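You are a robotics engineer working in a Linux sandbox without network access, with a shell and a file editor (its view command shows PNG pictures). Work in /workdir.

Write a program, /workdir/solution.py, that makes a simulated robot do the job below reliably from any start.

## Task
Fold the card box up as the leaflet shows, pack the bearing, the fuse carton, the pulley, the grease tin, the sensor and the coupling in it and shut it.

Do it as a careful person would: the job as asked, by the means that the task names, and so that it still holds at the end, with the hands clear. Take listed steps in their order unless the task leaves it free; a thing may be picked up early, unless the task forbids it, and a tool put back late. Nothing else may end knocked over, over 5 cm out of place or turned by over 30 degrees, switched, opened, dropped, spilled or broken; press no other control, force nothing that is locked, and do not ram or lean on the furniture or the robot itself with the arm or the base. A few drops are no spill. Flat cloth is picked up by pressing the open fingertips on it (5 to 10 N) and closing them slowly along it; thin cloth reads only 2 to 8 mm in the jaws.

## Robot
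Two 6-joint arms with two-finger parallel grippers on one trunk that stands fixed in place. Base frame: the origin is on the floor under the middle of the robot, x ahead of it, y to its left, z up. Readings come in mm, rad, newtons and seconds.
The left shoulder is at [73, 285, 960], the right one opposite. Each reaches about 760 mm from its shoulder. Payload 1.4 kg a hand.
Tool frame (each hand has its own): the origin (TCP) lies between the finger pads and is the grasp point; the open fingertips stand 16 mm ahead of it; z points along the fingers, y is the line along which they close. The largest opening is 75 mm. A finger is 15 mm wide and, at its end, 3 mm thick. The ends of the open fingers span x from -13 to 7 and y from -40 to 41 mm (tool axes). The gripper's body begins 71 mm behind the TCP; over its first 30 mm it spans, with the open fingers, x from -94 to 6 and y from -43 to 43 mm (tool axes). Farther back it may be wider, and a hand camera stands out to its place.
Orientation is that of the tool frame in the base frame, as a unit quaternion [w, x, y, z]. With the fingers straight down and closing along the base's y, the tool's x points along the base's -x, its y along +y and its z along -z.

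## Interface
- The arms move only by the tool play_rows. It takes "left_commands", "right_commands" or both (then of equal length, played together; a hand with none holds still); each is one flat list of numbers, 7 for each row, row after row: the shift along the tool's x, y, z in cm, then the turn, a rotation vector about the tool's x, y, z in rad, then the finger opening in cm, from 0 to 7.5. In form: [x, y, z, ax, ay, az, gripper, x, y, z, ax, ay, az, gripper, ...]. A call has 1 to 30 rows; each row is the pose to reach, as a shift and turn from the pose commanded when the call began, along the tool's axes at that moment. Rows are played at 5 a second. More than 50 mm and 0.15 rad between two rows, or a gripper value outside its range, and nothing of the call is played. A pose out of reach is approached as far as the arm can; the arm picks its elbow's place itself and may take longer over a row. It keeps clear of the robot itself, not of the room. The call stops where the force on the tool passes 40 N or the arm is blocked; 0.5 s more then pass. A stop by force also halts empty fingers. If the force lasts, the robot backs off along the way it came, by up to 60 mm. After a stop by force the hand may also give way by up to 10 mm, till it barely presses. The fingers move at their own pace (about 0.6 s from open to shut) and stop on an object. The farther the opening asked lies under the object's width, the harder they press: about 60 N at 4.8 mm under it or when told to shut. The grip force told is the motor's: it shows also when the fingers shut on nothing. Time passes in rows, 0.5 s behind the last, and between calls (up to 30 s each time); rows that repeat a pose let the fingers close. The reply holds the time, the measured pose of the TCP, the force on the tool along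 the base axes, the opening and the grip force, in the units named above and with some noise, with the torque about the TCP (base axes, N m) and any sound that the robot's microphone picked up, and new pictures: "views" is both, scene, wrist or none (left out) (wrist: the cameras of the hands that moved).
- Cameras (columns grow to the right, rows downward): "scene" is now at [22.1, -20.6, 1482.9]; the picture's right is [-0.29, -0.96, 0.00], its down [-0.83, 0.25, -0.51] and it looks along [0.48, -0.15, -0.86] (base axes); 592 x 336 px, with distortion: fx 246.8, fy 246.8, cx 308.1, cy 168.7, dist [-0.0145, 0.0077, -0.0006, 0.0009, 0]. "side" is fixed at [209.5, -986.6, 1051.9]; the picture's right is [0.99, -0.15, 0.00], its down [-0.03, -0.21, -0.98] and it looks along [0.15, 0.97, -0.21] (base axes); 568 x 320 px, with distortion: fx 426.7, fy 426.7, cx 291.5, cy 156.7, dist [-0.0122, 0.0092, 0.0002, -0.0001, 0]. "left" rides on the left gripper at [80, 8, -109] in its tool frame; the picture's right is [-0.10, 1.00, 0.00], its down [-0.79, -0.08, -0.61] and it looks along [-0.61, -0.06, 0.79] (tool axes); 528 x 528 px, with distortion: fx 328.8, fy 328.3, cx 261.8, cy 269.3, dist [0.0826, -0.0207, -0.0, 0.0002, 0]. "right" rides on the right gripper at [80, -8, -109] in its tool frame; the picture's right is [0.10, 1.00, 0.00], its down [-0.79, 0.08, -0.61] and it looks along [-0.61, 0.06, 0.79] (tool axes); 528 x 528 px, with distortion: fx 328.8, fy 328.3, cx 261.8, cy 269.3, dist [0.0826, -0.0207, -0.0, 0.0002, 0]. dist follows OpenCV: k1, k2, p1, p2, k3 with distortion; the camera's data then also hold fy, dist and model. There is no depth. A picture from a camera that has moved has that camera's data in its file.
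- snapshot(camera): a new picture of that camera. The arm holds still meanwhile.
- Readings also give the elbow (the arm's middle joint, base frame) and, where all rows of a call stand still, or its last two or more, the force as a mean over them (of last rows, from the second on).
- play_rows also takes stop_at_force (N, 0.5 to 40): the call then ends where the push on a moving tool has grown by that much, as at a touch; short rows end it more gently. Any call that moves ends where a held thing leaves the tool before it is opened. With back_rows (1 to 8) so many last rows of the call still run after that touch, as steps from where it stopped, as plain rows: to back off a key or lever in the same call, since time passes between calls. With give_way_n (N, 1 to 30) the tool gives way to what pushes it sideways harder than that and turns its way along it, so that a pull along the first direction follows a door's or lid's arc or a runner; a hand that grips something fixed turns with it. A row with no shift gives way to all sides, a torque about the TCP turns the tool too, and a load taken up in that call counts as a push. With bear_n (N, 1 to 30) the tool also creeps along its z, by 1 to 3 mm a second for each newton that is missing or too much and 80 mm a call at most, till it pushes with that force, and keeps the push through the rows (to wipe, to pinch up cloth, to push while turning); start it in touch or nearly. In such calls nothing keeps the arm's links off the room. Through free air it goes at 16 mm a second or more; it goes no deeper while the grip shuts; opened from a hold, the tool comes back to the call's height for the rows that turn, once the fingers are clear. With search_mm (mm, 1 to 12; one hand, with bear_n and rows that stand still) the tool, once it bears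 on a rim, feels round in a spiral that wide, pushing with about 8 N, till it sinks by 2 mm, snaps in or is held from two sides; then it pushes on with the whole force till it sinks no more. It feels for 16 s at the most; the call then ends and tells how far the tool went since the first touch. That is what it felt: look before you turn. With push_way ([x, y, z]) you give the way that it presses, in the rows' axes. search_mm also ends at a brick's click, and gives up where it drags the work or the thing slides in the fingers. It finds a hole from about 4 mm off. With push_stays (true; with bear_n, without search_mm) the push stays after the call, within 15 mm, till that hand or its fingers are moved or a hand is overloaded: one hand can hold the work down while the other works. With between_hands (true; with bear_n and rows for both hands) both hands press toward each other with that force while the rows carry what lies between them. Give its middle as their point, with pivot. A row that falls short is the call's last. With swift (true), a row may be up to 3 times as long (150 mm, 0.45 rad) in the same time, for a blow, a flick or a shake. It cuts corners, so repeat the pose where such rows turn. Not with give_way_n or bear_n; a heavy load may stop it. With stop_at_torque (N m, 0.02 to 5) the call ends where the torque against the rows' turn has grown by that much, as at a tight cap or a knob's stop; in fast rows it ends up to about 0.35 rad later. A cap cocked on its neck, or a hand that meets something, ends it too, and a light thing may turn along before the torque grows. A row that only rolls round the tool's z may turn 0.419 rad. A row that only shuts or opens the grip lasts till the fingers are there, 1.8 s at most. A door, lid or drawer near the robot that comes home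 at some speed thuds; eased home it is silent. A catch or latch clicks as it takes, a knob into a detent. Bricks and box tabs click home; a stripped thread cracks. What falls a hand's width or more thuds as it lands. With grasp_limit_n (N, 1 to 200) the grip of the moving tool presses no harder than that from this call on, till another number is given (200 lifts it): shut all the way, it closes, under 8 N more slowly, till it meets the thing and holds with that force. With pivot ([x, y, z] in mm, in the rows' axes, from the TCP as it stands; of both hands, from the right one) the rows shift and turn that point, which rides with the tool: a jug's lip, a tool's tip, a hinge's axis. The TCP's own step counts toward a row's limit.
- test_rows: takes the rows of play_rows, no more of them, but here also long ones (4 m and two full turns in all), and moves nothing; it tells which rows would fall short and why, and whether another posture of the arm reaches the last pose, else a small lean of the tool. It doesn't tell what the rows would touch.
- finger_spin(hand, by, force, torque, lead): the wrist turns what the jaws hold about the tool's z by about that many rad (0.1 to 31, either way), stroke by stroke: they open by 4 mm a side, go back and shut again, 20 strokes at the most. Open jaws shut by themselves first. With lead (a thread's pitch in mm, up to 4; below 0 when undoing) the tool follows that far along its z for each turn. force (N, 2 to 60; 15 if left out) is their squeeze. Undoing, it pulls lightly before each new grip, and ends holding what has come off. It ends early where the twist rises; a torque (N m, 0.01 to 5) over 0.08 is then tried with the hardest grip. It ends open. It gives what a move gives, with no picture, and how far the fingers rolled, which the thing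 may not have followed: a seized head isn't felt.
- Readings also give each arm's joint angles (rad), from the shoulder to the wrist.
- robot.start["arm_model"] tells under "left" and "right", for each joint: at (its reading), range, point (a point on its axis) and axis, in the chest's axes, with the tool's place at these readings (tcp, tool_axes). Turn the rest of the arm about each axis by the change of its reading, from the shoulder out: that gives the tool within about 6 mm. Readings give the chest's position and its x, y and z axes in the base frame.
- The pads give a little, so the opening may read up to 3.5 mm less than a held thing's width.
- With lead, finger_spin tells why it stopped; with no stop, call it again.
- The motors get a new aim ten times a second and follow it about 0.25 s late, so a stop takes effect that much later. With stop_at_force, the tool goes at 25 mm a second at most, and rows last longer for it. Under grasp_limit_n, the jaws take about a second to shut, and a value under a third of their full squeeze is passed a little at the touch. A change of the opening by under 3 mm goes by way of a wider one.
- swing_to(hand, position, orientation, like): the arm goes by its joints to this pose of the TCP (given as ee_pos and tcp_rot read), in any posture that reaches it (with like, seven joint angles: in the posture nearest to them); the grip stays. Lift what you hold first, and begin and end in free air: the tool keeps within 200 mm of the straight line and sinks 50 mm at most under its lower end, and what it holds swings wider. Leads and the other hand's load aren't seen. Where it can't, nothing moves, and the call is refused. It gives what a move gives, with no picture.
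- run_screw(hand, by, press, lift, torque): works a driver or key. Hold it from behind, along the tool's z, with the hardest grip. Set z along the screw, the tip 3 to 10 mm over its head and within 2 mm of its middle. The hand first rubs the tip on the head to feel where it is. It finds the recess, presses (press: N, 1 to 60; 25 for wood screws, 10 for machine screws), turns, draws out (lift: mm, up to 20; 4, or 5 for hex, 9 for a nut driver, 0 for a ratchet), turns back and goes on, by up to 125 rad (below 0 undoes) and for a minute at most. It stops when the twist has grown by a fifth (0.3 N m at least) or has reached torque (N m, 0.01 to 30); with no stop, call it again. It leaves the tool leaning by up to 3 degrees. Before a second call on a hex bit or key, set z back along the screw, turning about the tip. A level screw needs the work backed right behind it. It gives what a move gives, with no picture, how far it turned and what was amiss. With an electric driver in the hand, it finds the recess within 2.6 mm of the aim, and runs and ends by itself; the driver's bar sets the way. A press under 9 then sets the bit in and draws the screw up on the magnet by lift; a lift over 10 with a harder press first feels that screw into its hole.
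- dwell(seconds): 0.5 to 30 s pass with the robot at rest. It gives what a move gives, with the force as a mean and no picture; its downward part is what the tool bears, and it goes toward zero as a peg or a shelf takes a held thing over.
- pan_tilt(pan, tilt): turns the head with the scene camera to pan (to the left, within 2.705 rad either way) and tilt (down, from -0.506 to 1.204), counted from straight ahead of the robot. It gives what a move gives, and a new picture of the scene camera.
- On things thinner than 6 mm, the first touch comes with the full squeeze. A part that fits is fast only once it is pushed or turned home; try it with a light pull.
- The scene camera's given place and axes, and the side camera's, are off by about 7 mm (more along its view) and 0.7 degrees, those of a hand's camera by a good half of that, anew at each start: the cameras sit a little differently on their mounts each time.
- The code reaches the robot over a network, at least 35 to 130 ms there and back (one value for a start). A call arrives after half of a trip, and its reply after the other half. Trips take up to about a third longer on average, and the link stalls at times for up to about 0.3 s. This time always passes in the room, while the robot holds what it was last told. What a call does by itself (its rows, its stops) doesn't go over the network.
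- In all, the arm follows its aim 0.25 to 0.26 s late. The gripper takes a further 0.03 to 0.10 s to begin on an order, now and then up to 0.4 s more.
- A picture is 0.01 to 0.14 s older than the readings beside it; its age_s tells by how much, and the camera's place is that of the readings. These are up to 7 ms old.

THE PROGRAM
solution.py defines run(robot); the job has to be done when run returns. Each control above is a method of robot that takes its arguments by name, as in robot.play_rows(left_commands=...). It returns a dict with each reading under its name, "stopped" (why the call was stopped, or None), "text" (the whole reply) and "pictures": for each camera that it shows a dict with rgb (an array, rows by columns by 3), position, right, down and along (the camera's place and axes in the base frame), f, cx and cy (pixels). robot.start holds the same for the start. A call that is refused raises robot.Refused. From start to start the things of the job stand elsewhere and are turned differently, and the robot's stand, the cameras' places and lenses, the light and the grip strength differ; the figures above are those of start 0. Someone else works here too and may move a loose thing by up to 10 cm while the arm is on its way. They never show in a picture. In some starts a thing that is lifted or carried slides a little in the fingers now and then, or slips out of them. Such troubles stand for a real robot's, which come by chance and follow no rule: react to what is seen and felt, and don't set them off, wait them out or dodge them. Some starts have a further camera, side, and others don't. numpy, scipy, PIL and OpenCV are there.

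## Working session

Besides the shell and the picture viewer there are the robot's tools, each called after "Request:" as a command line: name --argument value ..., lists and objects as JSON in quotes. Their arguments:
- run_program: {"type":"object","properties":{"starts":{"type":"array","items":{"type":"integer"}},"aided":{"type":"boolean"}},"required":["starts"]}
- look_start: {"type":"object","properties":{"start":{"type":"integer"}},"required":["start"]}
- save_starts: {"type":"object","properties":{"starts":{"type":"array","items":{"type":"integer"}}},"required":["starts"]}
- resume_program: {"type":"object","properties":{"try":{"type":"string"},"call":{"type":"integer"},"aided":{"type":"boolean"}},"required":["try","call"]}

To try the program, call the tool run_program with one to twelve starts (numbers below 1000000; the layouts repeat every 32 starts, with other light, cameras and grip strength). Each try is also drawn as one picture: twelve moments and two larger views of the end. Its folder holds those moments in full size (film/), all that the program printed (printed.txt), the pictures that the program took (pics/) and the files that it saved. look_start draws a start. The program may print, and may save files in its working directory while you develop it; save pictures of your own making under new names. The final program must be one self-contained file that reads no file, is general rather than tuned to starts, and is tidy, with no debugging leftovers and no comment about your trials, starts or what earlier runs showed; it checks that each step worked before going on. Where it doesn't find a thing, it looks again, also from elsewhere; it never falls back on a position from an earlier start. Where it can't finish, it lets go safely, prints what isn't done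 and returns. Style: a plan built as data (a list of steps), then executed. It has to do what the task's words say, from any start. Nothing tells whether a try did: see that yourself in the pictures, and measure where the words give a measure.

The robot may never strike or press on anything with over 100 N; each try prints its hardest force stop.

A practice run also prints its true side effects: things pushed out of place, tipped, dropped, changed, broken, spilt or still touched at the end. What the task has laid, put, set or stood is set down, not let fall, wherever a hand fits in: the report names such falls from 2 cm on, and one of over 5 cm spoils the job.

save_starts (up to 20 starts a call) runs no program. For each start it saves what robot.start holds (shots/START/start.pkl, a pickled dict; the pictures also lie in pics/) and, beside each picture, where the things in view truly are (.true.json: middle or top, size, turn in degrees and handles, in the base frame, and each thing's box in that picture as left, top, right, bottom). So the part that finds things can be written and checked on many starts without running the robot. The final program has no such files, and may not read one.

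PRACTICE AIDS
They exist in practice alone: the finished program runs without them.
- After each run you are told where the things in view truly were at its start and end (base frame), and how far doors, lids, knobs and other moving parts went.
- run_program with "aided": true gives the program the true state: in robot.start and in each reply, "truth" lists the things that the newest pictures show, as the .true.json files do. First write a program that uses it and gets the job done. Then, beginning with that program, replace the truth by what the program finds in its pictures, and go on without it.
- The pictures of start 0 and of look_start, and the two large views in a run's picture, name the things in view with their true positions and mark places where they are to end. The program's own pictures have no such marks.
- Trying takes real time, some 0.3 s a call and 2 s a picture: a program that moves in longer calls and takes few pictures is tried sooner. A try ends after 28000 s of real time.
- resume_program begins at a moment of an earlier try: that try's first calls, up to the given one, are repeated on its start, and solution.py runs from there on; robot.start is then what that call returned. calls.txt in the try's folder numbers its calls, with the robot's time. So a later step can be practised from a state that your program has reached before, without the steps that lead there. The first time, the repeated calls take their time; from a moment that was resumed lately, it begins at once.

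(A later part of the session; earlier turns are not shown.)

```bash
cd /workdir && sed -n 1,330p src/g_fold.py
```

```text
# ---------------------------------------------------------------------------------------------
# Folding. Every fold is one hand's stroke while the other hand holds the base down. A stroke is
# laid out for many tool orientations side by side, and the best one that the arms can make is taken.
# ---------------------------------------------------------------------------------------------
FLEX = .55          # mm that the fingertips give for each newton, unseen by the motors
MOMENT = 1.2        # N mm that it takes to fold a crease, for each mm of its length
CREASE_LENGTH = {'side': 146, 'ear': 43, 'front': 186, 'top': 179, 'inner': 179, 'back': 184, 'lid': 176, 'wing': 132, 'tuck': 165}
NO_FORCE = np.zeros(3)
CAGE_LEAN = 38
FINGER_ENDS = fingers(0)[fingers(0)[:, 2] > 12] - [*TIP, 0]


def moment(fold):
    return MOMENT * CREASE_LENGTH[fold.split('_')[0]]


def rest(peak):
    """The angle to which a crease springs back once it has been folded this far."""
    return max(0, .55 * (peak - 11))


def leaning(toward, lean, camera):
    """Tool axes with the wrist leaning that many degrees toward a level direction."""
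    return aim(-(unit(toward) * col(sin(lean)) + EZ * col(cos(lean))), camera)


def finger_balls(p, R, grip):
    return placed(fingers(grip) - [*TIP, 0], p, R)


def extent(R, direction):
    """How far the shut fingertips reach from their middle in a direction."""
    return (apply(inv(R), direction) @ FINGER_ENDS[:, :3].T + FINGER_ENDS[:, 3]).max(-1)


def overlap(balls, panel, angles):
    """How far spheres that lie over a panel reach past its outer face."""
    R, t = panel_poses(angles)[panel]
    local, radius, (low, high) = (balls[..., :3] - t) @ R, balls[..., 3:], BOUNDS[NAMES.index(panel)]
    over = ((local[..., :2] > low[:2] - radius / 2) & (local[..., :2] < high[:2] + radius / 2)).all(-1)
    return np.where(over, local[..., 2] + radius[..., 0], -50).max(-1)


def pinching(hold):
    """Whether a hold pinches a wall, rather than pressing on the base."""
    return bool((hold.p[..., 2] > 20).all())


def upright(cage, grip):
    """The pinch on the front wall that a cage becomes when the wrist no longer leans."""
    return Way(cage.p + vec(0, -2.5, -4), rx(-CAGE_LEAN) @ cage.R, grip, cage.force)


class Edge:
    """Waypoints for an open gripper that straddles a panel's free edge, with its outer pad on that edge."""

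    def __init__(self, fold, angles, radius, places, stiffness):
        self.fold, self.crease, self.radius = fold, Crease(fold, angles), radius
        self.place, self.flip, self.tilt = grid(places, (1, -1), (0, -10, 10, -20, 20, -30, 30, -38, 38))
        self.cost = np.square(self.tilt / stiffness) + abs(self.place - places[0]) / 100

    def axes(self, lean):
        return leaning(self.crease.out, lean, col(self.flip) * self.crease.along) @ ry(self.tilt)

    def pad(self, tip, lean, opening, force, folds, pace=9.):
        """The waypoint that puts the outer pad's tip at a point."""
        return Way(tip + opening / 2 * self.crease.way(180 - lean), self.axes(lean), opening, force, folds, pace)

    def way(self, angle, beyond, height, force, pace=8.):
        tip = self.crease.at(angle, self.radius, self.place) + beyond * self.crease.out
        tip[:, 2] = np.maximum(tip[:, 2] + height - CARD / 2, 0) + 5 * abs(sin(self.tilt))
        return self.pad(tip, 8, 48., force, {self.fold: angle}, pace)

    def lift(self, start, end, squeeze, sink):
        """The stroke from one angle to another; the pad's tip goes more and more beneath the edge."""
        return [self.way(angle, 0, -max(sink, np.clip(angle / 3 - 8, 0, 13)), np.interp(angle, (0, 9, 40, 80), (.3, 2, 2, 0)) * EZ
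                         - np.interp(angle, (29, 60), (squeeze, 1.25 * moment(self.fold) / self.radius)) * self.crease.out, 8 + angle / 8)
                for angle in start + (end - start) * np.linspace(0, 1, 4 + int(min(end, 50) / 6)) ** 1.5]


class Folder:
    def __init__(self, cell):
        self.cell, self.world = cell, cell.world
        self.holder, self.holding = None, None      # the hand that holds the base, and its waypoint
        self.hand, self.choice = None, None         # the hand that works, and which candidate it follows

    def presses(self, weight, hand):
        """Ways for a hand's shut fingers to press the base down, and what each costs."""
        arm = self.cell.arms[hand]
        Rb, tb = self.world.box()
        outward = (tb - arm.kin.foot) @ Rb
        x, y, tilt, lean, roll = grid((-54, -36, -18, 0, 18, 36, 54), (-44, -22, 0, 22, 44), (-10, 0, 12, 24, 34),
                                      (-26, -14, 0, 14, 26), (-90, -45, 0, 45, 90))
        R = about(EZ, np.arctan2(outward[1], outward[0])) @ ry(-tilt) @ rx(lean) @ rz(roll) @ DOWN
        p, cost = vec(x, y, CARD + extent(R, -EZ)), np.hypot(x, y) / 250 + abs(tilt - 6) / 50 + abs(lean) / 50 + abs(roll) / 400
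        if hand == self.holder and not pinching(self.holding):
            p[0], R[0], cost[0] = self.holding.p, self.holding.R, -.3
        q = self.cell.joints(hand, Way(p, R, 0.))
        share = np.minimum(1, .88 * LAG / arm.lag(q, arm.bend(q, -weight * EZ)))
        return cost + 2 * (1 - share), Way(p, R, 0., -weight * col(share) * EZ), ['base']

    def pinches(self, walls, hand=None):
        """Ways to pinch one of the walls from above, and what each costs."""
        angles = self.world.angles()
        wall, place, flip, tilt = grid(range(len(walls)), (0, -25, 25, -45, 45), (1, -1), (0, -15, 15, -28, 28, -40, 40, -50, 50))
        middle, along, up = (np.array(part)[wall.astype(int)] for part in zip(*[
            (crease.at(angles[name], 30, 0) + 3.4 * EY * (name == 'front'), crease.along, crease.way(angles[name]))
            for name in walls for crease in [Crease(name, angles)]]))
        pinch = Way(middle + col(place) * along, aim(-up, col(flip) * along) @ ry(tilt), 0., -5 * EZ + 0 * up)
        return np.square(tilt / 30) + abs(place) / 150 + wall / 5, pinch, [*walls, *carried_by('front'), 'ear_fl', 'ear_fr']

    def cages(self, hand):
        """Ways to fork the front wall with the wrist leaning out, clear of the closing lid."""
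        place, flip, tilt = grid((-40, -20, 0, 20, 40), (1, -1), (0, -12, 12, -22, 22, -30, 30, -38, 38))
        cage = Way(vec(place, -70.5, 35), leaning(-EY, CAGE_LEAN, col(flip) * EX) @ ry(tilt), 24., -2 * EZ + 0 * col(place))
        strain = self.cell.solve(hand, [cage, upright(cage, 0.)])[2]
        return strain + np.square(tilt / 40) + abs(place) / 150, cage, [*carried_by('front'), 'ear_fl', 'ear_fr', *carried_by('lid')]

    def holds(self, hand, kind, ways):
        """The holds of a kind that a hand can keep during a stroke, best first."""
        cell, (cost, hold, touching) = self.cell, kind(hand)
        q, push, strain = cell.solve(hand, [hold, self.braced(hold, max(ways, key=lambda way: np.hypot(*way.force[:2])))])
        good = np.flatnonzero(np.isfinite(strain) & self.steady(hold, ways))
        good = good[np.argsort(cost[good])]
        balls = cell.arms[hand].body(q[0, good], 30 * pinching(hold))
        keep = cell.room(balls) > 8
        for way in ways[::-4]:
            keep[keep] = cell.card_room(balls[keep], way.folds, touching) > 9
        good = good[keep]
        return cost[good], pick(hold, good), balls[keep], q[0, good] + push[1, good]

    @staticmethod
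    def steady(hold, ways):
        """Whether the base stays flat on the table under the held and the working force."""
        weight = -hold.force[..., 2:]
        centres = [(weight * hold.p[..., :2] - way.force[2] * way.p[:2] + way.force[:2] * way.p[2]) / (weight - way.force[2]) for way in ways]
        return (np.abs(centres) < (82, 68)).all((0, -1)) | pinching(hold)

    @staticmethod
    def braced(hold, way):
        """The hold, leaning against the working hand's push."""
        return hold._replace(force=hold.force - .65 * way.force * [1, 1, 0])

    def workable(self, hand, cost, ways, touching):
        """The best few candidates of a stroke that this hand can make."""
        q, push, strain = self.cell.solve(hand, ways)
        cost = cost + strain + .3 * (hand == self.holder)
        order, found = np.argsort(cost)[:np.isfinite(cost).sum()], []
        while len(order) and len(found) < 30:
            some, order = order[:60], order[60:]
            found += list(some[self.cell.clear(hand, ways, q[:, some], touching)])
        return [(cost[i], hand, i, q[:, i], push[:, i]) for i in found]

    def choose(self, cost, ways, touching, kind, what, held):
        """The best hand and candidate for a stroke, with a hold of the given kind, if any, for the other hand."""
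        arms, holds, best = self.cell.arms, {}, (np.inf,)
        options = sorted((option for hand in HANDS for option in self.workable(hand, cost, ways, touching)), key=lambda o: o[0])
        if options and not kind:
            return *options[0][1:3], None
        for price, hand, i, q, push in options:
            other, these = OTHER[hand], [pick(way, i) for way in ways[:held]]
            if price - .3 > best[0]:
                break
            if other not in holds:
                holds[other] = self.holds(other, kind, these)
            prices, hold, balls, told = holds[other]
            swept = thinned(np.array([arms[hand].body(a, way.grip) for a, way in zip(q, these)]))
            commanded = thinned(np.array([body(arms[hand].kin, a, way.grip) for a, way in zip(q + push, these)]))
            left = np.flatnonzero(self.steady(hold, these))
            while len(left) and price + prices[left[0]] < best[0]:
                some, left = left[:50], left[50:]
                some = some[gap(balls[some, -40:], swept) > 12]
                room = gap(balls[some], swept)
                some, room = some[room > 12], room[room > 12]
                total = price + prices[some] + np.maximum(30 - room, 0) / 30
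                total[gap(body(arms[other].kin, told[some], 0), commanded) < 9] = np.inf
                if len(some) and total.min() < best[0]:
                    best = total.min(), hand, i, pick(hold, some[total.argmin()])
        return best[1:]

    def hold(self, hand, way):
        """Press the base down with one hand's shut fingers."""
        cell = self.cell
        if hand == self.holder and np.allclose(way.p, self.holding.p) and np.allclose(way.R, self.holding.R):
            if way.force[2] != self.holding.force[2]:
                cell.move({hand: [way]})
        else:
            self.let_go()
            above = way._replace(p=way.p + (-55 * way.R[:, 2] if pinching(way) else 25 * EZ), grip=(30. + way.grip / 2) * pinching(way), force=NO_FORCE)
            if gap(cell.arms[OTHER[hand]].body(), cell.arms[hand].body(cell.joints(hand, way), 0)) < 50:
                cell.park(OTHER[hand])
            cell.reach(hand, above)
            if pinching(way):
                cell.move({hand: [above._replace(p=way.p, pace=12), *[way._replace(force=NO_FORCE)] * 3, way]})
            else:
                cell.move({hand: [above._replace(p=way.p + 5 * EZ, pace=10), above._replace(p=way.p, pace=3), way._replace(force=-2 * EZ), way]})
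        self.holder, self.holding = hand, way

    def let_go(self):
        if self.holder:
            hand, way, self.holder = self.holder, self.holding._replace(force=NO_FORCE), None
            free, out = way._replace(grip=24. * pinching(way), pace=13), -55 * way.R[:, 2] if pinching(way) else 30 * EZ
            self.cell.move({hand: [way, free, free._replace(p=way.p + out / 8, force=EZ), free._replace(p=way.p + out)]})

    def begin(self, cost, ways, touching, kind, what=None, held=None):
        """Choose among the candidates, take the hold, and bring the working hand to the first waypoint."""
        if kind and not callable(kind):
            kind = partial(self.presses, kind)
        chosen = self.choose(cost, ways, touching, kind, what, held)
        if not chosen:
            if what:
                raise Trouble(f'no way to {what} from here')
            return False
        self.hand, self.choice, hold = chosen
        if hold:
            self.hold(OTHER[self.hand], hold)
        else:
            self.let_go()
            self.cell.park(OTHER[self.hand])
        self.shift = np.zeros(3)
        self.cell.reach(self.hand, pick(ways[0], self.choice))
        return True

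    def work(self, *ways):
        plan = {self.hand: [pick(way._replace(p=way.p + self.shift), self.choice) for way in ways]}
        if self.holder:
            plan[self.holder] = [self.braced(self.holding, way) for way in plan[self.hand]]
        self.cell.move(plan)

    def error(self, way):
        """How far the working fingertips are from a waypoint."""
        return self.cell.at(self.hand)[0] - pick(way, self.choice).p - self.shift

    def pry(self, fold, radius, places, squeeze, end, touching):
        """Lift a panel that lies flat: a finger's pad presses on its free edge and takes it up by friction.

        A small lift comes first, which leaves a gap under the edge for a surer hold."""
        edge = Edge(fold, self.world.angles(), radius, places, 16)
        out, small = edge.crease.out, np.degrees(13 / radius)
        above = edge.way(0, 10, 30, NO_FORCE, 15)
        down = [edge.way(0, 8, 7, NO_FORCE, 12), edge.way(0, 8, 0, NO_FORCE, 2.3), edge.way(0, 8, 0, -2 * EZ), edge.way(0, 8, 0, -5 * EZ)]
        engage = [edge.way(0, 0, 0, -weight * EZ - push * out, 4) for weight, push in ((5, 2), (5, squeeze), (5, squeeze), (2, squeeze))]
        leave = [edge.way(end * .75, 0, -2, -3 * out, 15), edge.way(rest(end), 2, 0, NO_FORCE, 15), edge.way(rest(end), 9, 6, NO_FORCE, 15),
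                 edge.way(rest(end), 9, 30, NO_FORCE, 15)]
        self.begin(edge.cost, [above, *down, *engage, *edge.lift(0, end, squeeze, 0), *leave], touching, 20, f'lift the {fold}')
        primed = False
        for attempt in range(8):
            self.work(*down)
            self.feel_table(down[-1])
            lift = edge.lift(0, end if primed else small, squeeze, 0)
            self.work(*engage, *lift)
            self.note('pry', lift[-1])
            if self.error(lift[-1]) @ out < -22:
                self.work(*(edge.way(end, beyond, 12, NO_FORCE, 20) for beyond in (-25, 25)), above)
                primed = False
            elif primed:
                return self.work(*leave)
            else:
                self.cell.call('dwell', seconds=3 + attempt)
                self.work(edge.way(small * .6, 0, 0, -3 * out), edge.way(0, 0, 2, NO_FORCE), down[0])
                primed = True
        raise Trouble(f'the edge of the {fold} keeps slipping')

    def feel_table(self, way):
        """Lower the stroke till the fingertips bear on the table, and take the height found for its level."""
        for _ in range(4):
            self.note('table', way)
            error = self.error(way)[2]
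            if error > -2.2:
                break
            self.shift[2] += error - 1
            self.work(way, way)
        self.shift[2] += error + 1

    def reached(self, fold, force):
        """The angle to which the working fingers, as they stand and bend, have pushed a panel."""
        (p, R), angles = self.cell.at(self.hand), self.world.angles()
        angle = (Crease(fold, angles).angle(p) + 90) % 360 - 90
        for _ in range(8):
            angle += overlap(finger_balls(p - FLEX * force, R, self.cell.arms[self.hand].grip), fold, {**angles, fold: angle})
        return angle

    def push(self, fold, end, radius, places, touching, rounds=3, wait=0):
        """Push a panel round its crease from behind with the shut fingertips."""
        angles = self.world.angles()
        crease, start = Crease(fold, angles), angles[fold]
        level = abs(crease.axis[2]) < .5
        behind = unit((crease.out if level else -crease.way(.5 * (start + end) + 90)) * [1, 1, 0])
        first = max(start - 14, 6) if level else start - 14
        leans, swings = ((25, 35, 45), (-55, -30, 0, 30, 55)) if level else ((4, 14, 28), range(-135, 181, 45))
        place, lean, swing, roll = grid(places, leans, swings, range(0, 360, 45))
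        R = leaning(rz(swing) @ behind, lean, rz(roll) @ behind)

        def way(angle, share, pace=9.):
            ahead = crease.way(angle + 90)
            p = crease.at(angle, radius, place) - ahead * col(CARD / 2 + extent(R, ahead))
            if not level or angle > 70:
                p -= ahead * col(np.maximum(0, overlap(finger_balls(p, R, 0), fold, {**angles, fold: angle})))
            p[:, 2] = np.maximum(p[:, 2], 4 + extent(R, -EZ))
            return Way(p, R, 0., ahead * share * moment(fold) / radius, {fold: max(angle, start)}, pace)

        arc = [way(a, np.clip((a - start + 5) / 20, 0, 1), 12) for a in np.linspace(first, end - 7, 2 + int((end - first) / 16))]
        entry = arc[0]._replace(p=arc[0].p + (crease.out * 28 if level else -crease.way(first + 90) * 6), force=NO_FORCE, pace=15)
        settled = max(rest(end), start)
        leave = [way(a, share, 20)._replace(folds={fold: max(a, settled)})
                 for a, share in zip(np.linspace(end, settled - 14, 5)[1:], (.6, .3, 0, 0))]
        leave.append(leave[-1]._replace(p=leave[-1].p + 40 * EZ + 10 * behind))
        shank = (crease.at(end, radius, place) - way(end, 1).p) @ crease.way(end + 90) - extent(R, crease.way(end + 90))
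        cost = abs(place - places[0]) / 100 + .3 * (roll % 180 != 90) + shank / 8 \
            + (abs(lean - 35) / 40 + abs(swing) / 80 if level else abs(lean - 8) / 40)
        self.begin(cost, [entry._replace(p=entry.p + 40 * EZ), entry, *arc, way(end, 1), *leave], touching,
                   20 if level else 12, f'fold the {fold}')
        self.work(entry, *arc)
        aimed = end - 7
        for _ in range(rounds):
            short = end - self.reached(fold, arc[-1].force)
            self.note(f'short {short:.1f}', way(aimed, 1))
            if short < 1.5:
                break
            aimed += min(short, 12)
            self.work(way(aimed, 1))
        self.cell.wait(wait)
        self.note(f'reached {self.reached(fold, arc[-1].force):.1f}', way(aimed, 1))
        self.work(*leave)

    def settle(self, way, axes=(1, 1, 1)):
        """Go to a waypoint, and make good what the arm falls short of it."""
        self.work(way)
```

```bash
cd /workdir && sed -n 330,660p src/g_fold.py; cat /tmp/r.py
```

```text
        self.work(way)
        self.work(way._replace(p=way.p - np.clip(self.error(way), -8, 8) * axes))

    def curl(self, away=36, low=5, wait=10):
        """Raise the front wall by its flap, pinch the flap, and carry it back down so that the wall top is creased."""
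        angles = self.world.angles()
        edge = Edge('front', angles, 101.2, (0, -15, 15), 45)
        crease, start = edge.crease, angles['front'] + angles['top'] / 2

        def pinch(angle, lean, grip, push, up=3., pace=9.):
            p = crease.at(angle, 49.2, edge.place) + col(up + 5 * abs(sin(edge.tilt))) * crease.way(90 - lean)
            return Way(p, edge.axes(lean), grip, push * crease.way(angle + 90), {'front': angle, 'top': 90 - lean - angle}, pace)

        entry = [edge.way(start, 9, height, NO_FORCE, 12) for height in (25, -10)]
        rise = edge.lift(start, 76, 5, 10)
        around, grasp = pinch(80, 8, 14., 2), pinch(82, 6, 0., 2)
        carry = [pinch(*row) for row in ((86, -12, 0., 2), (70, -20, 0., -2), (45, -away * .7, 0., -5), (22, -away * .9, 0., -7), (low, -away, 0., -8))]
        back = [pinch(25, -away * .9, 0., -3), pinch(38, -away * .7, 0., 0)]
        leave = [pinch(36, -20, 26., 0), pinch(36, -20, 26., 0, 70, 15)]
        self.begin(edge.cost, [*entry, *rise, around, *carry, *back, *leave], ['front', 'top', 'inner', 'ear_fl', 'ear_fr'], 20, 'raise the front wall')
        self.work(*entry)
        self.work(*rise)
        self.settle(around, EZ)
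        self.note('around', around)
        self.shift[2] = self.cell.here(self.hand).p[2] - pick(around, self.choice).p[2]
        self.work(grasp, grasp)
        self.note('grasp', grasp)
        self.shift[2] = 0
        for w in carry:
            self.work(w)
            self.note('curl', w)
        self.cell.call('dwell', seconds=wait)
        for ways in back, leave:
            self.work(*ways)
            self.note('curl', ways[-1])

    def roll(self):
        """Push the flap over the ears and down with one finger, while the other finger backs the front wall."""
        angles = self.world.angles()
        edge = Edge('front', angles, 0, (0, -12, 12), 45)
        crease, start, bent = edge.crease, angles['front'], angles['top'] + angles['inner']

        def on_flap(front, total, radius):
            hinge = crease.at(front, 49.2, edge.place) + 6.8 * crease.way(front + min(total, 88))
            return hinge + radius * crease.way(front + total) - CARD / 2 * crease.way(front + total + 90)

        def folds(front, total):
            return {'front': max(front, start), 'top': min(total, 88), 'inner': max(total - 88, 0)}

        def pushing(front, total, force):
            tip = on_flap(front, total, 26) - 3 * crease.way(front + total + 90) - 54 * crease.way(156)
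            return edge.pad(tip, 24, 54., vec(0, *force), folds(front, total))

        def rolling(front, total, height, force):
            back = crease.at(front, height, edge.place) - CARD / 2 * crease.way(front + 90)
            _, y, z = (on_flap(front, total, 33) - back)[0]
            return edge.pad(back, np.degrees(np.arctan2(z, y)), np.hypot(y, z), vec(0, *force), folds(front, total), 6.)

        rise = [pushing(start - 8, bent, (0, 0)), pushing(start, bent, (0, 0)), pushing(62, bent + 5, (1, -.5)),
                pushing(76, bent + 12, (2, -1.5)), pushing(86, max(bent + 15, 66), (2, -4))]
        above = rise[0]._replace(p=rise[0].p + 50 * EZ, pace=15)
        def squeezing(lean, gap, grip, height=17, down=0.):
            p = crease.at(90, height, edge.place) + (gap - CARD) / 2 * EY
            return Way(p, edge.axes(lean), grip, vec(0, 2, -down), folds(90, 180), 6.)

        over = [rolling(*row) for row in ((88, 85, 35, (2, -6)), (89, 105, 29, (2, -8)), (89, 125, 24, (2, -7)), (90, 145, 20, (2, -4)))]
        rock = [squeezing(-8, 24, 24.), squeezing(-22, 14, 24.), squeezing(0, 10, 24.), squeezing(0, 10, 24., 65)._replace(force=NO_FORCE, pace=15)]
        self.begin(edge.cost, [above, *rise, *over, *rock], ['front', 'top', 'inner', 'ear_fr', 'ear_fl'], 18, 'roll the front wall')
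        self.work(*rise, *over, rock[0])
        self.cell.heard = ''
        for lean in (-8, -14, -20, -26, 0, -14, -22, -28):
            self.work(squeezing(lean, 14, 3., down=4))
            self.note(f"rock {lean}", rock[0])
            if 'click' in self.cell.heard:
                break
        self.work(*(way._replace(force=NO_FORCE) for way in (squeezing(lean, 14, 24.), *rock[2:])))

    def raise_back(self, tip=13):
        """Tip the box by its front wall, pinch a wing with the other hand, and carry the lid up round the back crease."""
        crease, pivot = Crease('back', self.world.angles()), vec(0, -78, 0)
        side, slope, swing, flip = grid((1, -1), (30, 38, 22), (0, 15, 30, 45), (1, -1))
        out = vec(side * cos(slope), 0, sin(slope))
        R = aim(-out * col(cos(swing)) - EY * col(sin(swing)), col(flip) * EY)
        p = vec(side * 88, 198, CARD / 2) + 15 * out

        def way(angle, share):
            Q = rx(angle)
            return Way(crease.origin + (p - crease.origin) @ Q.T, Q @ R, 0., share * moment('back') / 49 * crease.way(angle + 90), {'back': angle}, 14)

        def tipped(way):
            return way._replace(p=pivot + (way.p - pivot) @ rx(tip).T, R=rx(tip) @ way.R)

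        entry = [tipped(Way(p + vec(side * beyond, 0, height), R, grip, NO_FORCE, {'back': 24}, 12))
                 for beyond, height, grip in ((45, 35, 50.), (45, -12, 50.), (0, -12, 50.), (0, -4, 0.), (0, -4, 0.))]
        arc = [way(*row) for row in ((26, .4), (42, .6), (58, .8), (74, .9), (88, 1.2))]
        back = [way(70, .4), way(53, 0)]
        leave = [back[-1]._replace(p=back[-1].p - beyond * back[-1].R[..., 2], grip=30.) for beyond in (0, 60)]
        self.begin(abs(slope - 30) / 30 + abs(swing - 15) / 60, [*entry[:3], *arc, *leave], ['back', 'lid', 'wing_r', 'wing_l'],
                   partial(self.pinches, ['front']), 'raise the back wall')
        self.cell.move({self.holder: [tipped(self.holding)._replace(force=-2 * EZ)]})
        self.cell.move({self.hand: [pick(way, self.choice) for way in entry]})
        self.note('pinched', entry[-1])
        self.work(*arc[:3])
        self.note('rising', arc[2])
        self.work(*arc[3:])
        self.cell.wait(8)
        self.note('risen', arc[-1])
        self.work(*back, *leave)
        self.world.assume(back=53, lid=0)

    def twist(self, fold, end, radius, place, posed, flips=(1, -1), tilts=(0, -12, 12, -24, 24), nod=0, lags=((24, 18), (42, 18), (12, 36), (50, 36)), touching=(), weight=12):
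        """Fold an upright panel: the fingers fork its top edge and the wrist turns it round its crease.

        The wrist cannot roll all the way with the panel; for the rest the fork is opened wider."""
        angles = self.world.angles()
        start, settled = angles[fold], .59 * end
        flip, tilt, lean = grid(flips, tilts, (0, -7, 7) if not nod else (0,))

        def way(angle, play=1.5, lift=0., pose=posed, push=0., pace=12.):
            crease, facing = Crease(fold, {**angles, **pose}), np.clip(angle, first, end - lag)
            up = crease.along * np.sign(crease.along[2])
            R = aim(-up, col(flip) * crease.way(facing)) @ rx(lean) @ ry(tilt + (nod and (nod - tilt) * np.clip((angle - 50) / 80, 0, 1)))
            return Way(crease.at(angle, radius, place) + lift * up, R, CARD + play + 26 * abs(sin(facing - angle)),
                       push * crease.way(angle + 90), {**pose, fold: angle}, pace)

        for first, lag in lags:
            entry = [way(start, 26, 50, {}, pace=15), way(start, 26, 0, {})]
            arc = [way(a, push=0 if nod else moment(fold) / radius) for a in (first / 2, *np.linspace(first, end - max(lag, 18), 6), end)]
            back = [way(a) for a in np.linspace(end - 18, settled, 3)]
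            leave = [way(settled, 16), way(settled, 16, 50, pace=15)]
            if self.begin(np.square(tilt / 30) + abs(lean) / 14, [*entry, *arc, *leave], [fold, *touching], weight):
                break
        else:
            raise Trouble(f'no way to fold the {fold} from here')
        self.work(*entry, *arc[:2])
        self.note('twisting', arc[1])
        self.work(*arc[2:5])
        self.note('twisting', arc[4])
        self.work(*arc[5:])
        self.cell.wait(8)
        self.note('twisted', arc[-1])
        self.work(*back, *leave)

    def wring(self, fold, end=161, radius=31, place=235):
        """Fold a wing of the raised lid: the fingers pinch it from above and the wrist turns it round its crease."""
        angles = self.world.angles()
        crease, start, settled = Crease(fold, angles), angles[fold], .59 * end
        tilt, ahead = grid((20, 12, 4, 28), (20, 32, 44))

        def way(angle, grip, lead=0., lift=0., pace=12.):
            R = aim(-crease.along, -crease.way(angle + lead)) @ ry(tilt)
            return Way(crease.at(angle, radius, place + lift), R, grip, NO_FORCE, {fold: np.max(angle), 'tuck': -45 * (np.max(angle) > 125)}, pace)

        first = max(start, 44)
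        lead = np.maximum(ahead - start, 0)
        entry = [way(start, 48., lead, 55, 15), way(start, 48., lead)]
        grasp = [way(start + lead / 2, 22., lead / 2), way(start + lead, 0.)]
        arc = [way(angle, 0.) for angle in np.linspace(first + 10, end, 7)]
        back = [way(angle, 0.) for angle in np.linspace(end - 18, settled, 3)]
        leave = [way(settled, 20.), way(settled, 20., 0, 55, 15)]
        self.begin(abs(tilt - 20) / 30 + ahead / 100, [*entry, *arc, *leave], [fold, 'lid', 'tuck'], 16, f'fold the {fold}')
        self.work(*entry, *grasp)
        self.note('pinched', grasp[-1])
        self.work(*arc[:3])
        self.note('wringing', arc[2])
        self.work(*arc[3:])
        self.cell.wait(8)
        self.note('wrung', arc[-1])
        self.work(*back, *leave)

    def bend_tuck(self, end=118):
        """Pinch the tuck and turn it forward; the lid is lowered meanwhile, which spares the wrist."""
        angles = self.world.angles()
        place, flip, tilt = grid((0, -20, 20), (1, -1), (0, -15, 15, -30, 30))
        slope = angles['back'] + angles['lid']

        def way(tuck, grip, lowered=0., ahead=0., lift=0., pace=12.):
            folds = {'back': angles['back'] - lowered * .55, 'lid': angles['lid'] - lowered * .45, 'tuck': tuck}
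            crease = Crease('tuck', {**angles, **folds})
            R = aim(-crease.way(tuck + ahead), col(flip) * EX) @ ry(tilt)
            return Way(crease.at(tuck, 14 + lift + 5 * abs(sin(tilt)), place), R, grip, NO_FORCE, folds, pace)

        start, lowered, settled = angles['tuck'], max(slope - 28, 0), .59 * end
        ahead = max(30 - start, 0)
        entry = [way(start, 60., 0, ahead, 70, 15), way(start, 60., 0, ahead)]
        grasp = [way(start + ahead / 2, 25., 0, ahead / 2), way(start + ahead, 0.)]
        arc = [way(start + ahead + t * (end - start - ahead), 0., t * lowered) for t in np.linspace(0, 1, 6)]
        back = [way(settled + 20, 0., lowered / 2), way(settled, 0., -8)]
        leave = [way(settled, 26.), way(settled, 26., 0, 0, 60, 15)]
        self.begin(np.square(tilt / 30) + abs(place) / 100, [*entry, *arc, *back, *leave], ['tuck', 'lid'], 14, 'bend the tuck')
        self.work(*entry, *grasp, grasp[-1])
        self.note('pinched', grasp[-1])
        self.work(*arc)
        self.cell.wait(6)
        self.note('bent', arc[-1])
        self.work(*back, *leave)

    def hem_tuck(self):
        """Straddle the top of the lid, plough the tuck down with the front finger, and squeeze it flat."""
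        angles = self.world.angles()
        crease = Crease('tuck', angles)
        place, flip, tilt = grid((0, -20, 20), (1, -1), (0, -12, 12, -24, 24))
        R = aim(-crease.out, col(flip) * EX) @ ry(tilt)

        def way(depth, behind, ahead, push, tuck, grip=None, pace=7.):
            p = crease.at(0, -depth, place) + (ahead - behind) / 2 * crease.up
            return Way(p, R, ahead + behind if grip is None else grip, -push * crease.out, {'tuck': tuck}, pace)

        start = angles['tuck']
        entry = [way(-65, 16, 26, 0, start, pace=15), way(-22, 16, 26, 0, start)]
        plough = [way(-8, 16, 26, 3, 75), way(2, 16, 26, 7, 95), way(9, 14, 26, 8, 108), way(14, 3, 24, 8, 120), way(26, 3, 22, 6, 140), way(36, 3, 20, 3, 155)]
        squeeze = way(36, 1.5, 4.5, 0, 177, 0.)
        leave = [way(36, 6, 24, 0, 150), way(20, 10, 40, 0, 110), way(-40, 14, 40, 0, 104, pace=15)]
        self.begin(np.square(tilt / 30) + abs(place) / 100, [*entry, *plough, squeeze, *leave], ['tuck', 'lid'], 14, 'flatten the tuck')
        self.work(*entry)
        for w in plough:
            self.work(w)
            self.note('plough', w)
        self.work(squeeze, squeeze, squeeze)
        self.cell.wait(10)
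        self.note('squeezed', squeeze)
        self.work(*leave)

    def shut(self, squeeze=112):
        """Straddle the lid's edge: one finger pushes the lid over, the other bends the tuck in behind the front wall."""
        angles = self.world.angles()
        place, flip, tilt, swing = grid((0, -20, 20), (1, -1), (0, -12, 12, -24, 24, -34, 34), (0, -20, 20))

        def way(rear, lean, grip, force, folds, pace=12.):
            """The waypoint with the rear pad's tip at a point, and the wrist leaning toward the front."""
            p = rear - grip / 2 * vec(0, cos(lean), sin(lean)) + vec(place, 0, 4 * abs(sin(tilt)))
            return Way(p, rx(lean) @ rz(swing) @ aim(-EZ, col(flip) * EX) @ ry(tilt), grip, force, folds, pace)

        def hooked(back, lid, force):
            folds = {'back': back, 'lid': lid}
            corner = Crease('lid', folds).at(lid, 144.3, 0)
            return way(corner + vec(0, 2, -30), 0, 75., -force * EY, folds)

        def on_lid(lid, radius):
            crease = Crease('lid', {'back': 90})
            return crease.at(lid, radius, 0) - CARD / 2 * crease.way(lid + 90), crease.way(lid + 90)

        def pressing(lid, lean, force, off=0., pace=10.):
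            rear, ahead = on_lid(lid, np.interp(lid, (20, 56, 80, 86), (112, 102, 102, 112)))
            return way(rear - off * ahead, lean, 75., force * ahead, {'back': 90, 'lid': lid}, pace)

        def guiding(lid, tuck, lean, force):
            folds = {'back': 90, 'lid': lid, 'tuck': tuck}
            (rear, ahead), crease = on_lid(lid, 102), Crease('tuck', folds)
            face = -crease.way(tuck + 90)
            grip = ((crease.origin - rear) @ face + CARD / 2) / (vec(0, -cos(lean), -sin(lean)) @ face)
            return way(rear, lean, grip, force * ahead + (tuck - angles['tuck']) / 12 * EY, folds, 6.)

        start, bent = angles['back'], angles['lid']
        first = hooked(start, bent, 0)
        entry = [first._replace(p=first.p + vec(0, 18, height), pace=15) for height in (85, 0)]
        rise = [hooked(start + t * (90 - start), bent + t * 8, 1.3 * t) for t in np.linspace(0, 1, 5)]
        over = [pressing(lid, lean, 1.8) for lid, lean in ((22, 0), (34, 0), (46, 3), (56, 7))]
        guide = [pressing(64, 10, 1.8), guiding(64, 92, 10, 1.8), guiding(64, squeeze, 10, 1.8), guiding(72, squeeze, 14, 1.8), guiding(78, squeeze - 4, 16, 2)]
        down = [pressing(80, 4, 2, 0, 6), pressing(86, 4, 4, 0, 5), pressing(91, 4, 5, 0, 5)]
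        leave = [pressing(90, 4, 0), pressing(90, 4, 0, 15, 6), pressing(90, 4, 0, 60)]
        self.begin(np.square(tilt / 30) + abs(place) / 100 + abs(swing) / 30, [*entry, *rise, *over, *guide, *down, *leave], ['lid', 'tuck', 'top', 'inner', 'front'],
                   self.cages, 'shut the lid', 16)
        cage = self.holding
        self.holding = upright(cage, 0.)
        self.cell.move({self.holder: [upright(cage, 16.), self.holding]})
        self.work(*entry, *rise, over[0])
        self.note('over', over[0])
        self.cell.move({self.holder: [upright(cage, 14.), cage]})
        self.holding = cage
        for w in [*over[1:], *guide]:
            self.work(w)
            self.note('guide', w)
            print('      holder', self.cell.at(self.holder)[0] - cage.p)
        self.let_go()
        for w in down:
            self.work(w)
            self.note('down', w)
        self.cell.wait(12)
        self.note('pressed', down[-1])
        for w in leave:
            self.work(w)
            self.note('leave', w)

    def carry(self, poses, walls=('front', 'side_r', 'side_l')):
        """Slide the box over the table through poses (x, y, turn), holding it by a wall."""
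        Rb, tb = self.world.box()
        cost, pinch, touching = self.pinches(walls)
        pinch = pinch._replace(force=NO_FORCE)
        slide = []
        for *place, yaw in poses:
            Q, t = Rb.T @ rz(yaw), (vec(*place, tb[2]) - tb) @ Rb
            slide.append(Way(pinch.p @ Q.T + t + EZ, Q @ pinch.R, 0., NO_FORCE, None, 16))
        entry = [pinch._replace(p=pinch.p + height * EZ, grip=30., pace=12) for height in (55, 0)]
        leave = [slide[-1]._replace(p=slide[-1].p + height * EZ, grip=30.) for height in (0, 55)]
        self.begin(cost, [*entry, *slide, *leave], touching, 0, 'slide the box')
        self.work(*entry, pinch, pinch)
        self.note('pinched', pinch)
        self.work(*slide, slide[-1])
        self.note('slid', slide[-1])
        self.work(*leave)
        self.world.x[[30, 31, 35]] = *poses[-1][:2], np.radians(poses[-1][2])

    def drag(self, poses):
        """Slide the box over the table through poses (x, y, turn), with the open fingertips pressed on its base."""
        Rb, tb = self.world.box()
        x, y, tilt, roll = grid((0, -25, 25), (0, -25, 25), (0, -15, 15, -30, 30), range(0, 360, 20))
        R = rz(roll) @ DOWN @ ry(tilt)
        press = Way(vec(x, y, CARD + extent(R, -EZ)), R, 66., -13 * EZ, pace=3)
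        slide, last = [], np.zeros(3)
        for *place, yaw in poses:
            Q, t = Rb.T @ rz(yaw), (vec(*place, tb[2]) - tb) @ Rb
            slide.append(Way(press.p @ Q.T + t, Q @ R, 66., press.force + 4.8 * (t - last) / (np.linalg.norm(t - last) + 1), None, 14))
            last = t
        above = press._replace(p=press.p + 60 * EZ, force=NO_FORCE, pace=15)
        free = slide[-1]._replace(force=NO_FORCE)
        self.begin(np.hypot(x, y) / 100 + abs(tilt) / 60, [above, press, *slide], ['base'], 0, 'slide the box')
        self.work(above._replace(p=press.p + 6 * EZ), press._replace(force=NO_FORCE), press._replace(force=-2 * EZ), press, *slide, free._replace(force=press.force))
        self.note('slid', free)
        self.work(free, free._replace(p=free.p + 4 * EZ, force=EZ), free._replace(p=free.p + 60 * EZ))
        self.world.x[[30, 31, 35]] = *poses[-1][:2], np.radians(poses[-1][2])

    def note(self, *what):
        pass
def glide(c, goal, n=4):
    a = vec(*c.world.x[[30, 31]], np.degrees(c.world.x[35]))
    return [a + t * (vec(*goal) - a) for t in np.linspace(0, 1, n + 1)[1:]]

def run(robot):
    c, f = Dev.resume(robot, '/workdir/runs/048_start30/state_275.pkl'); c.mute = ('ear_fr', 'ear_fl', 'side_l', 'side_r', 'front', 'top', 'inner', 'ear_bl', 'ear_br', 'wing_l', 'wing_r')
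    f.carry(glide(c, (415, 130, -25), 4)); c.park(*HANDS); c.look('scene'); c.oracle(); c.mark('dragged', f)
    f.shut(); c.park(*HANDS); c.look('scene'); c.oracle(); c.mark('shut', f); c.wait(60); c.look('scene'); c.mark('later', f)
```

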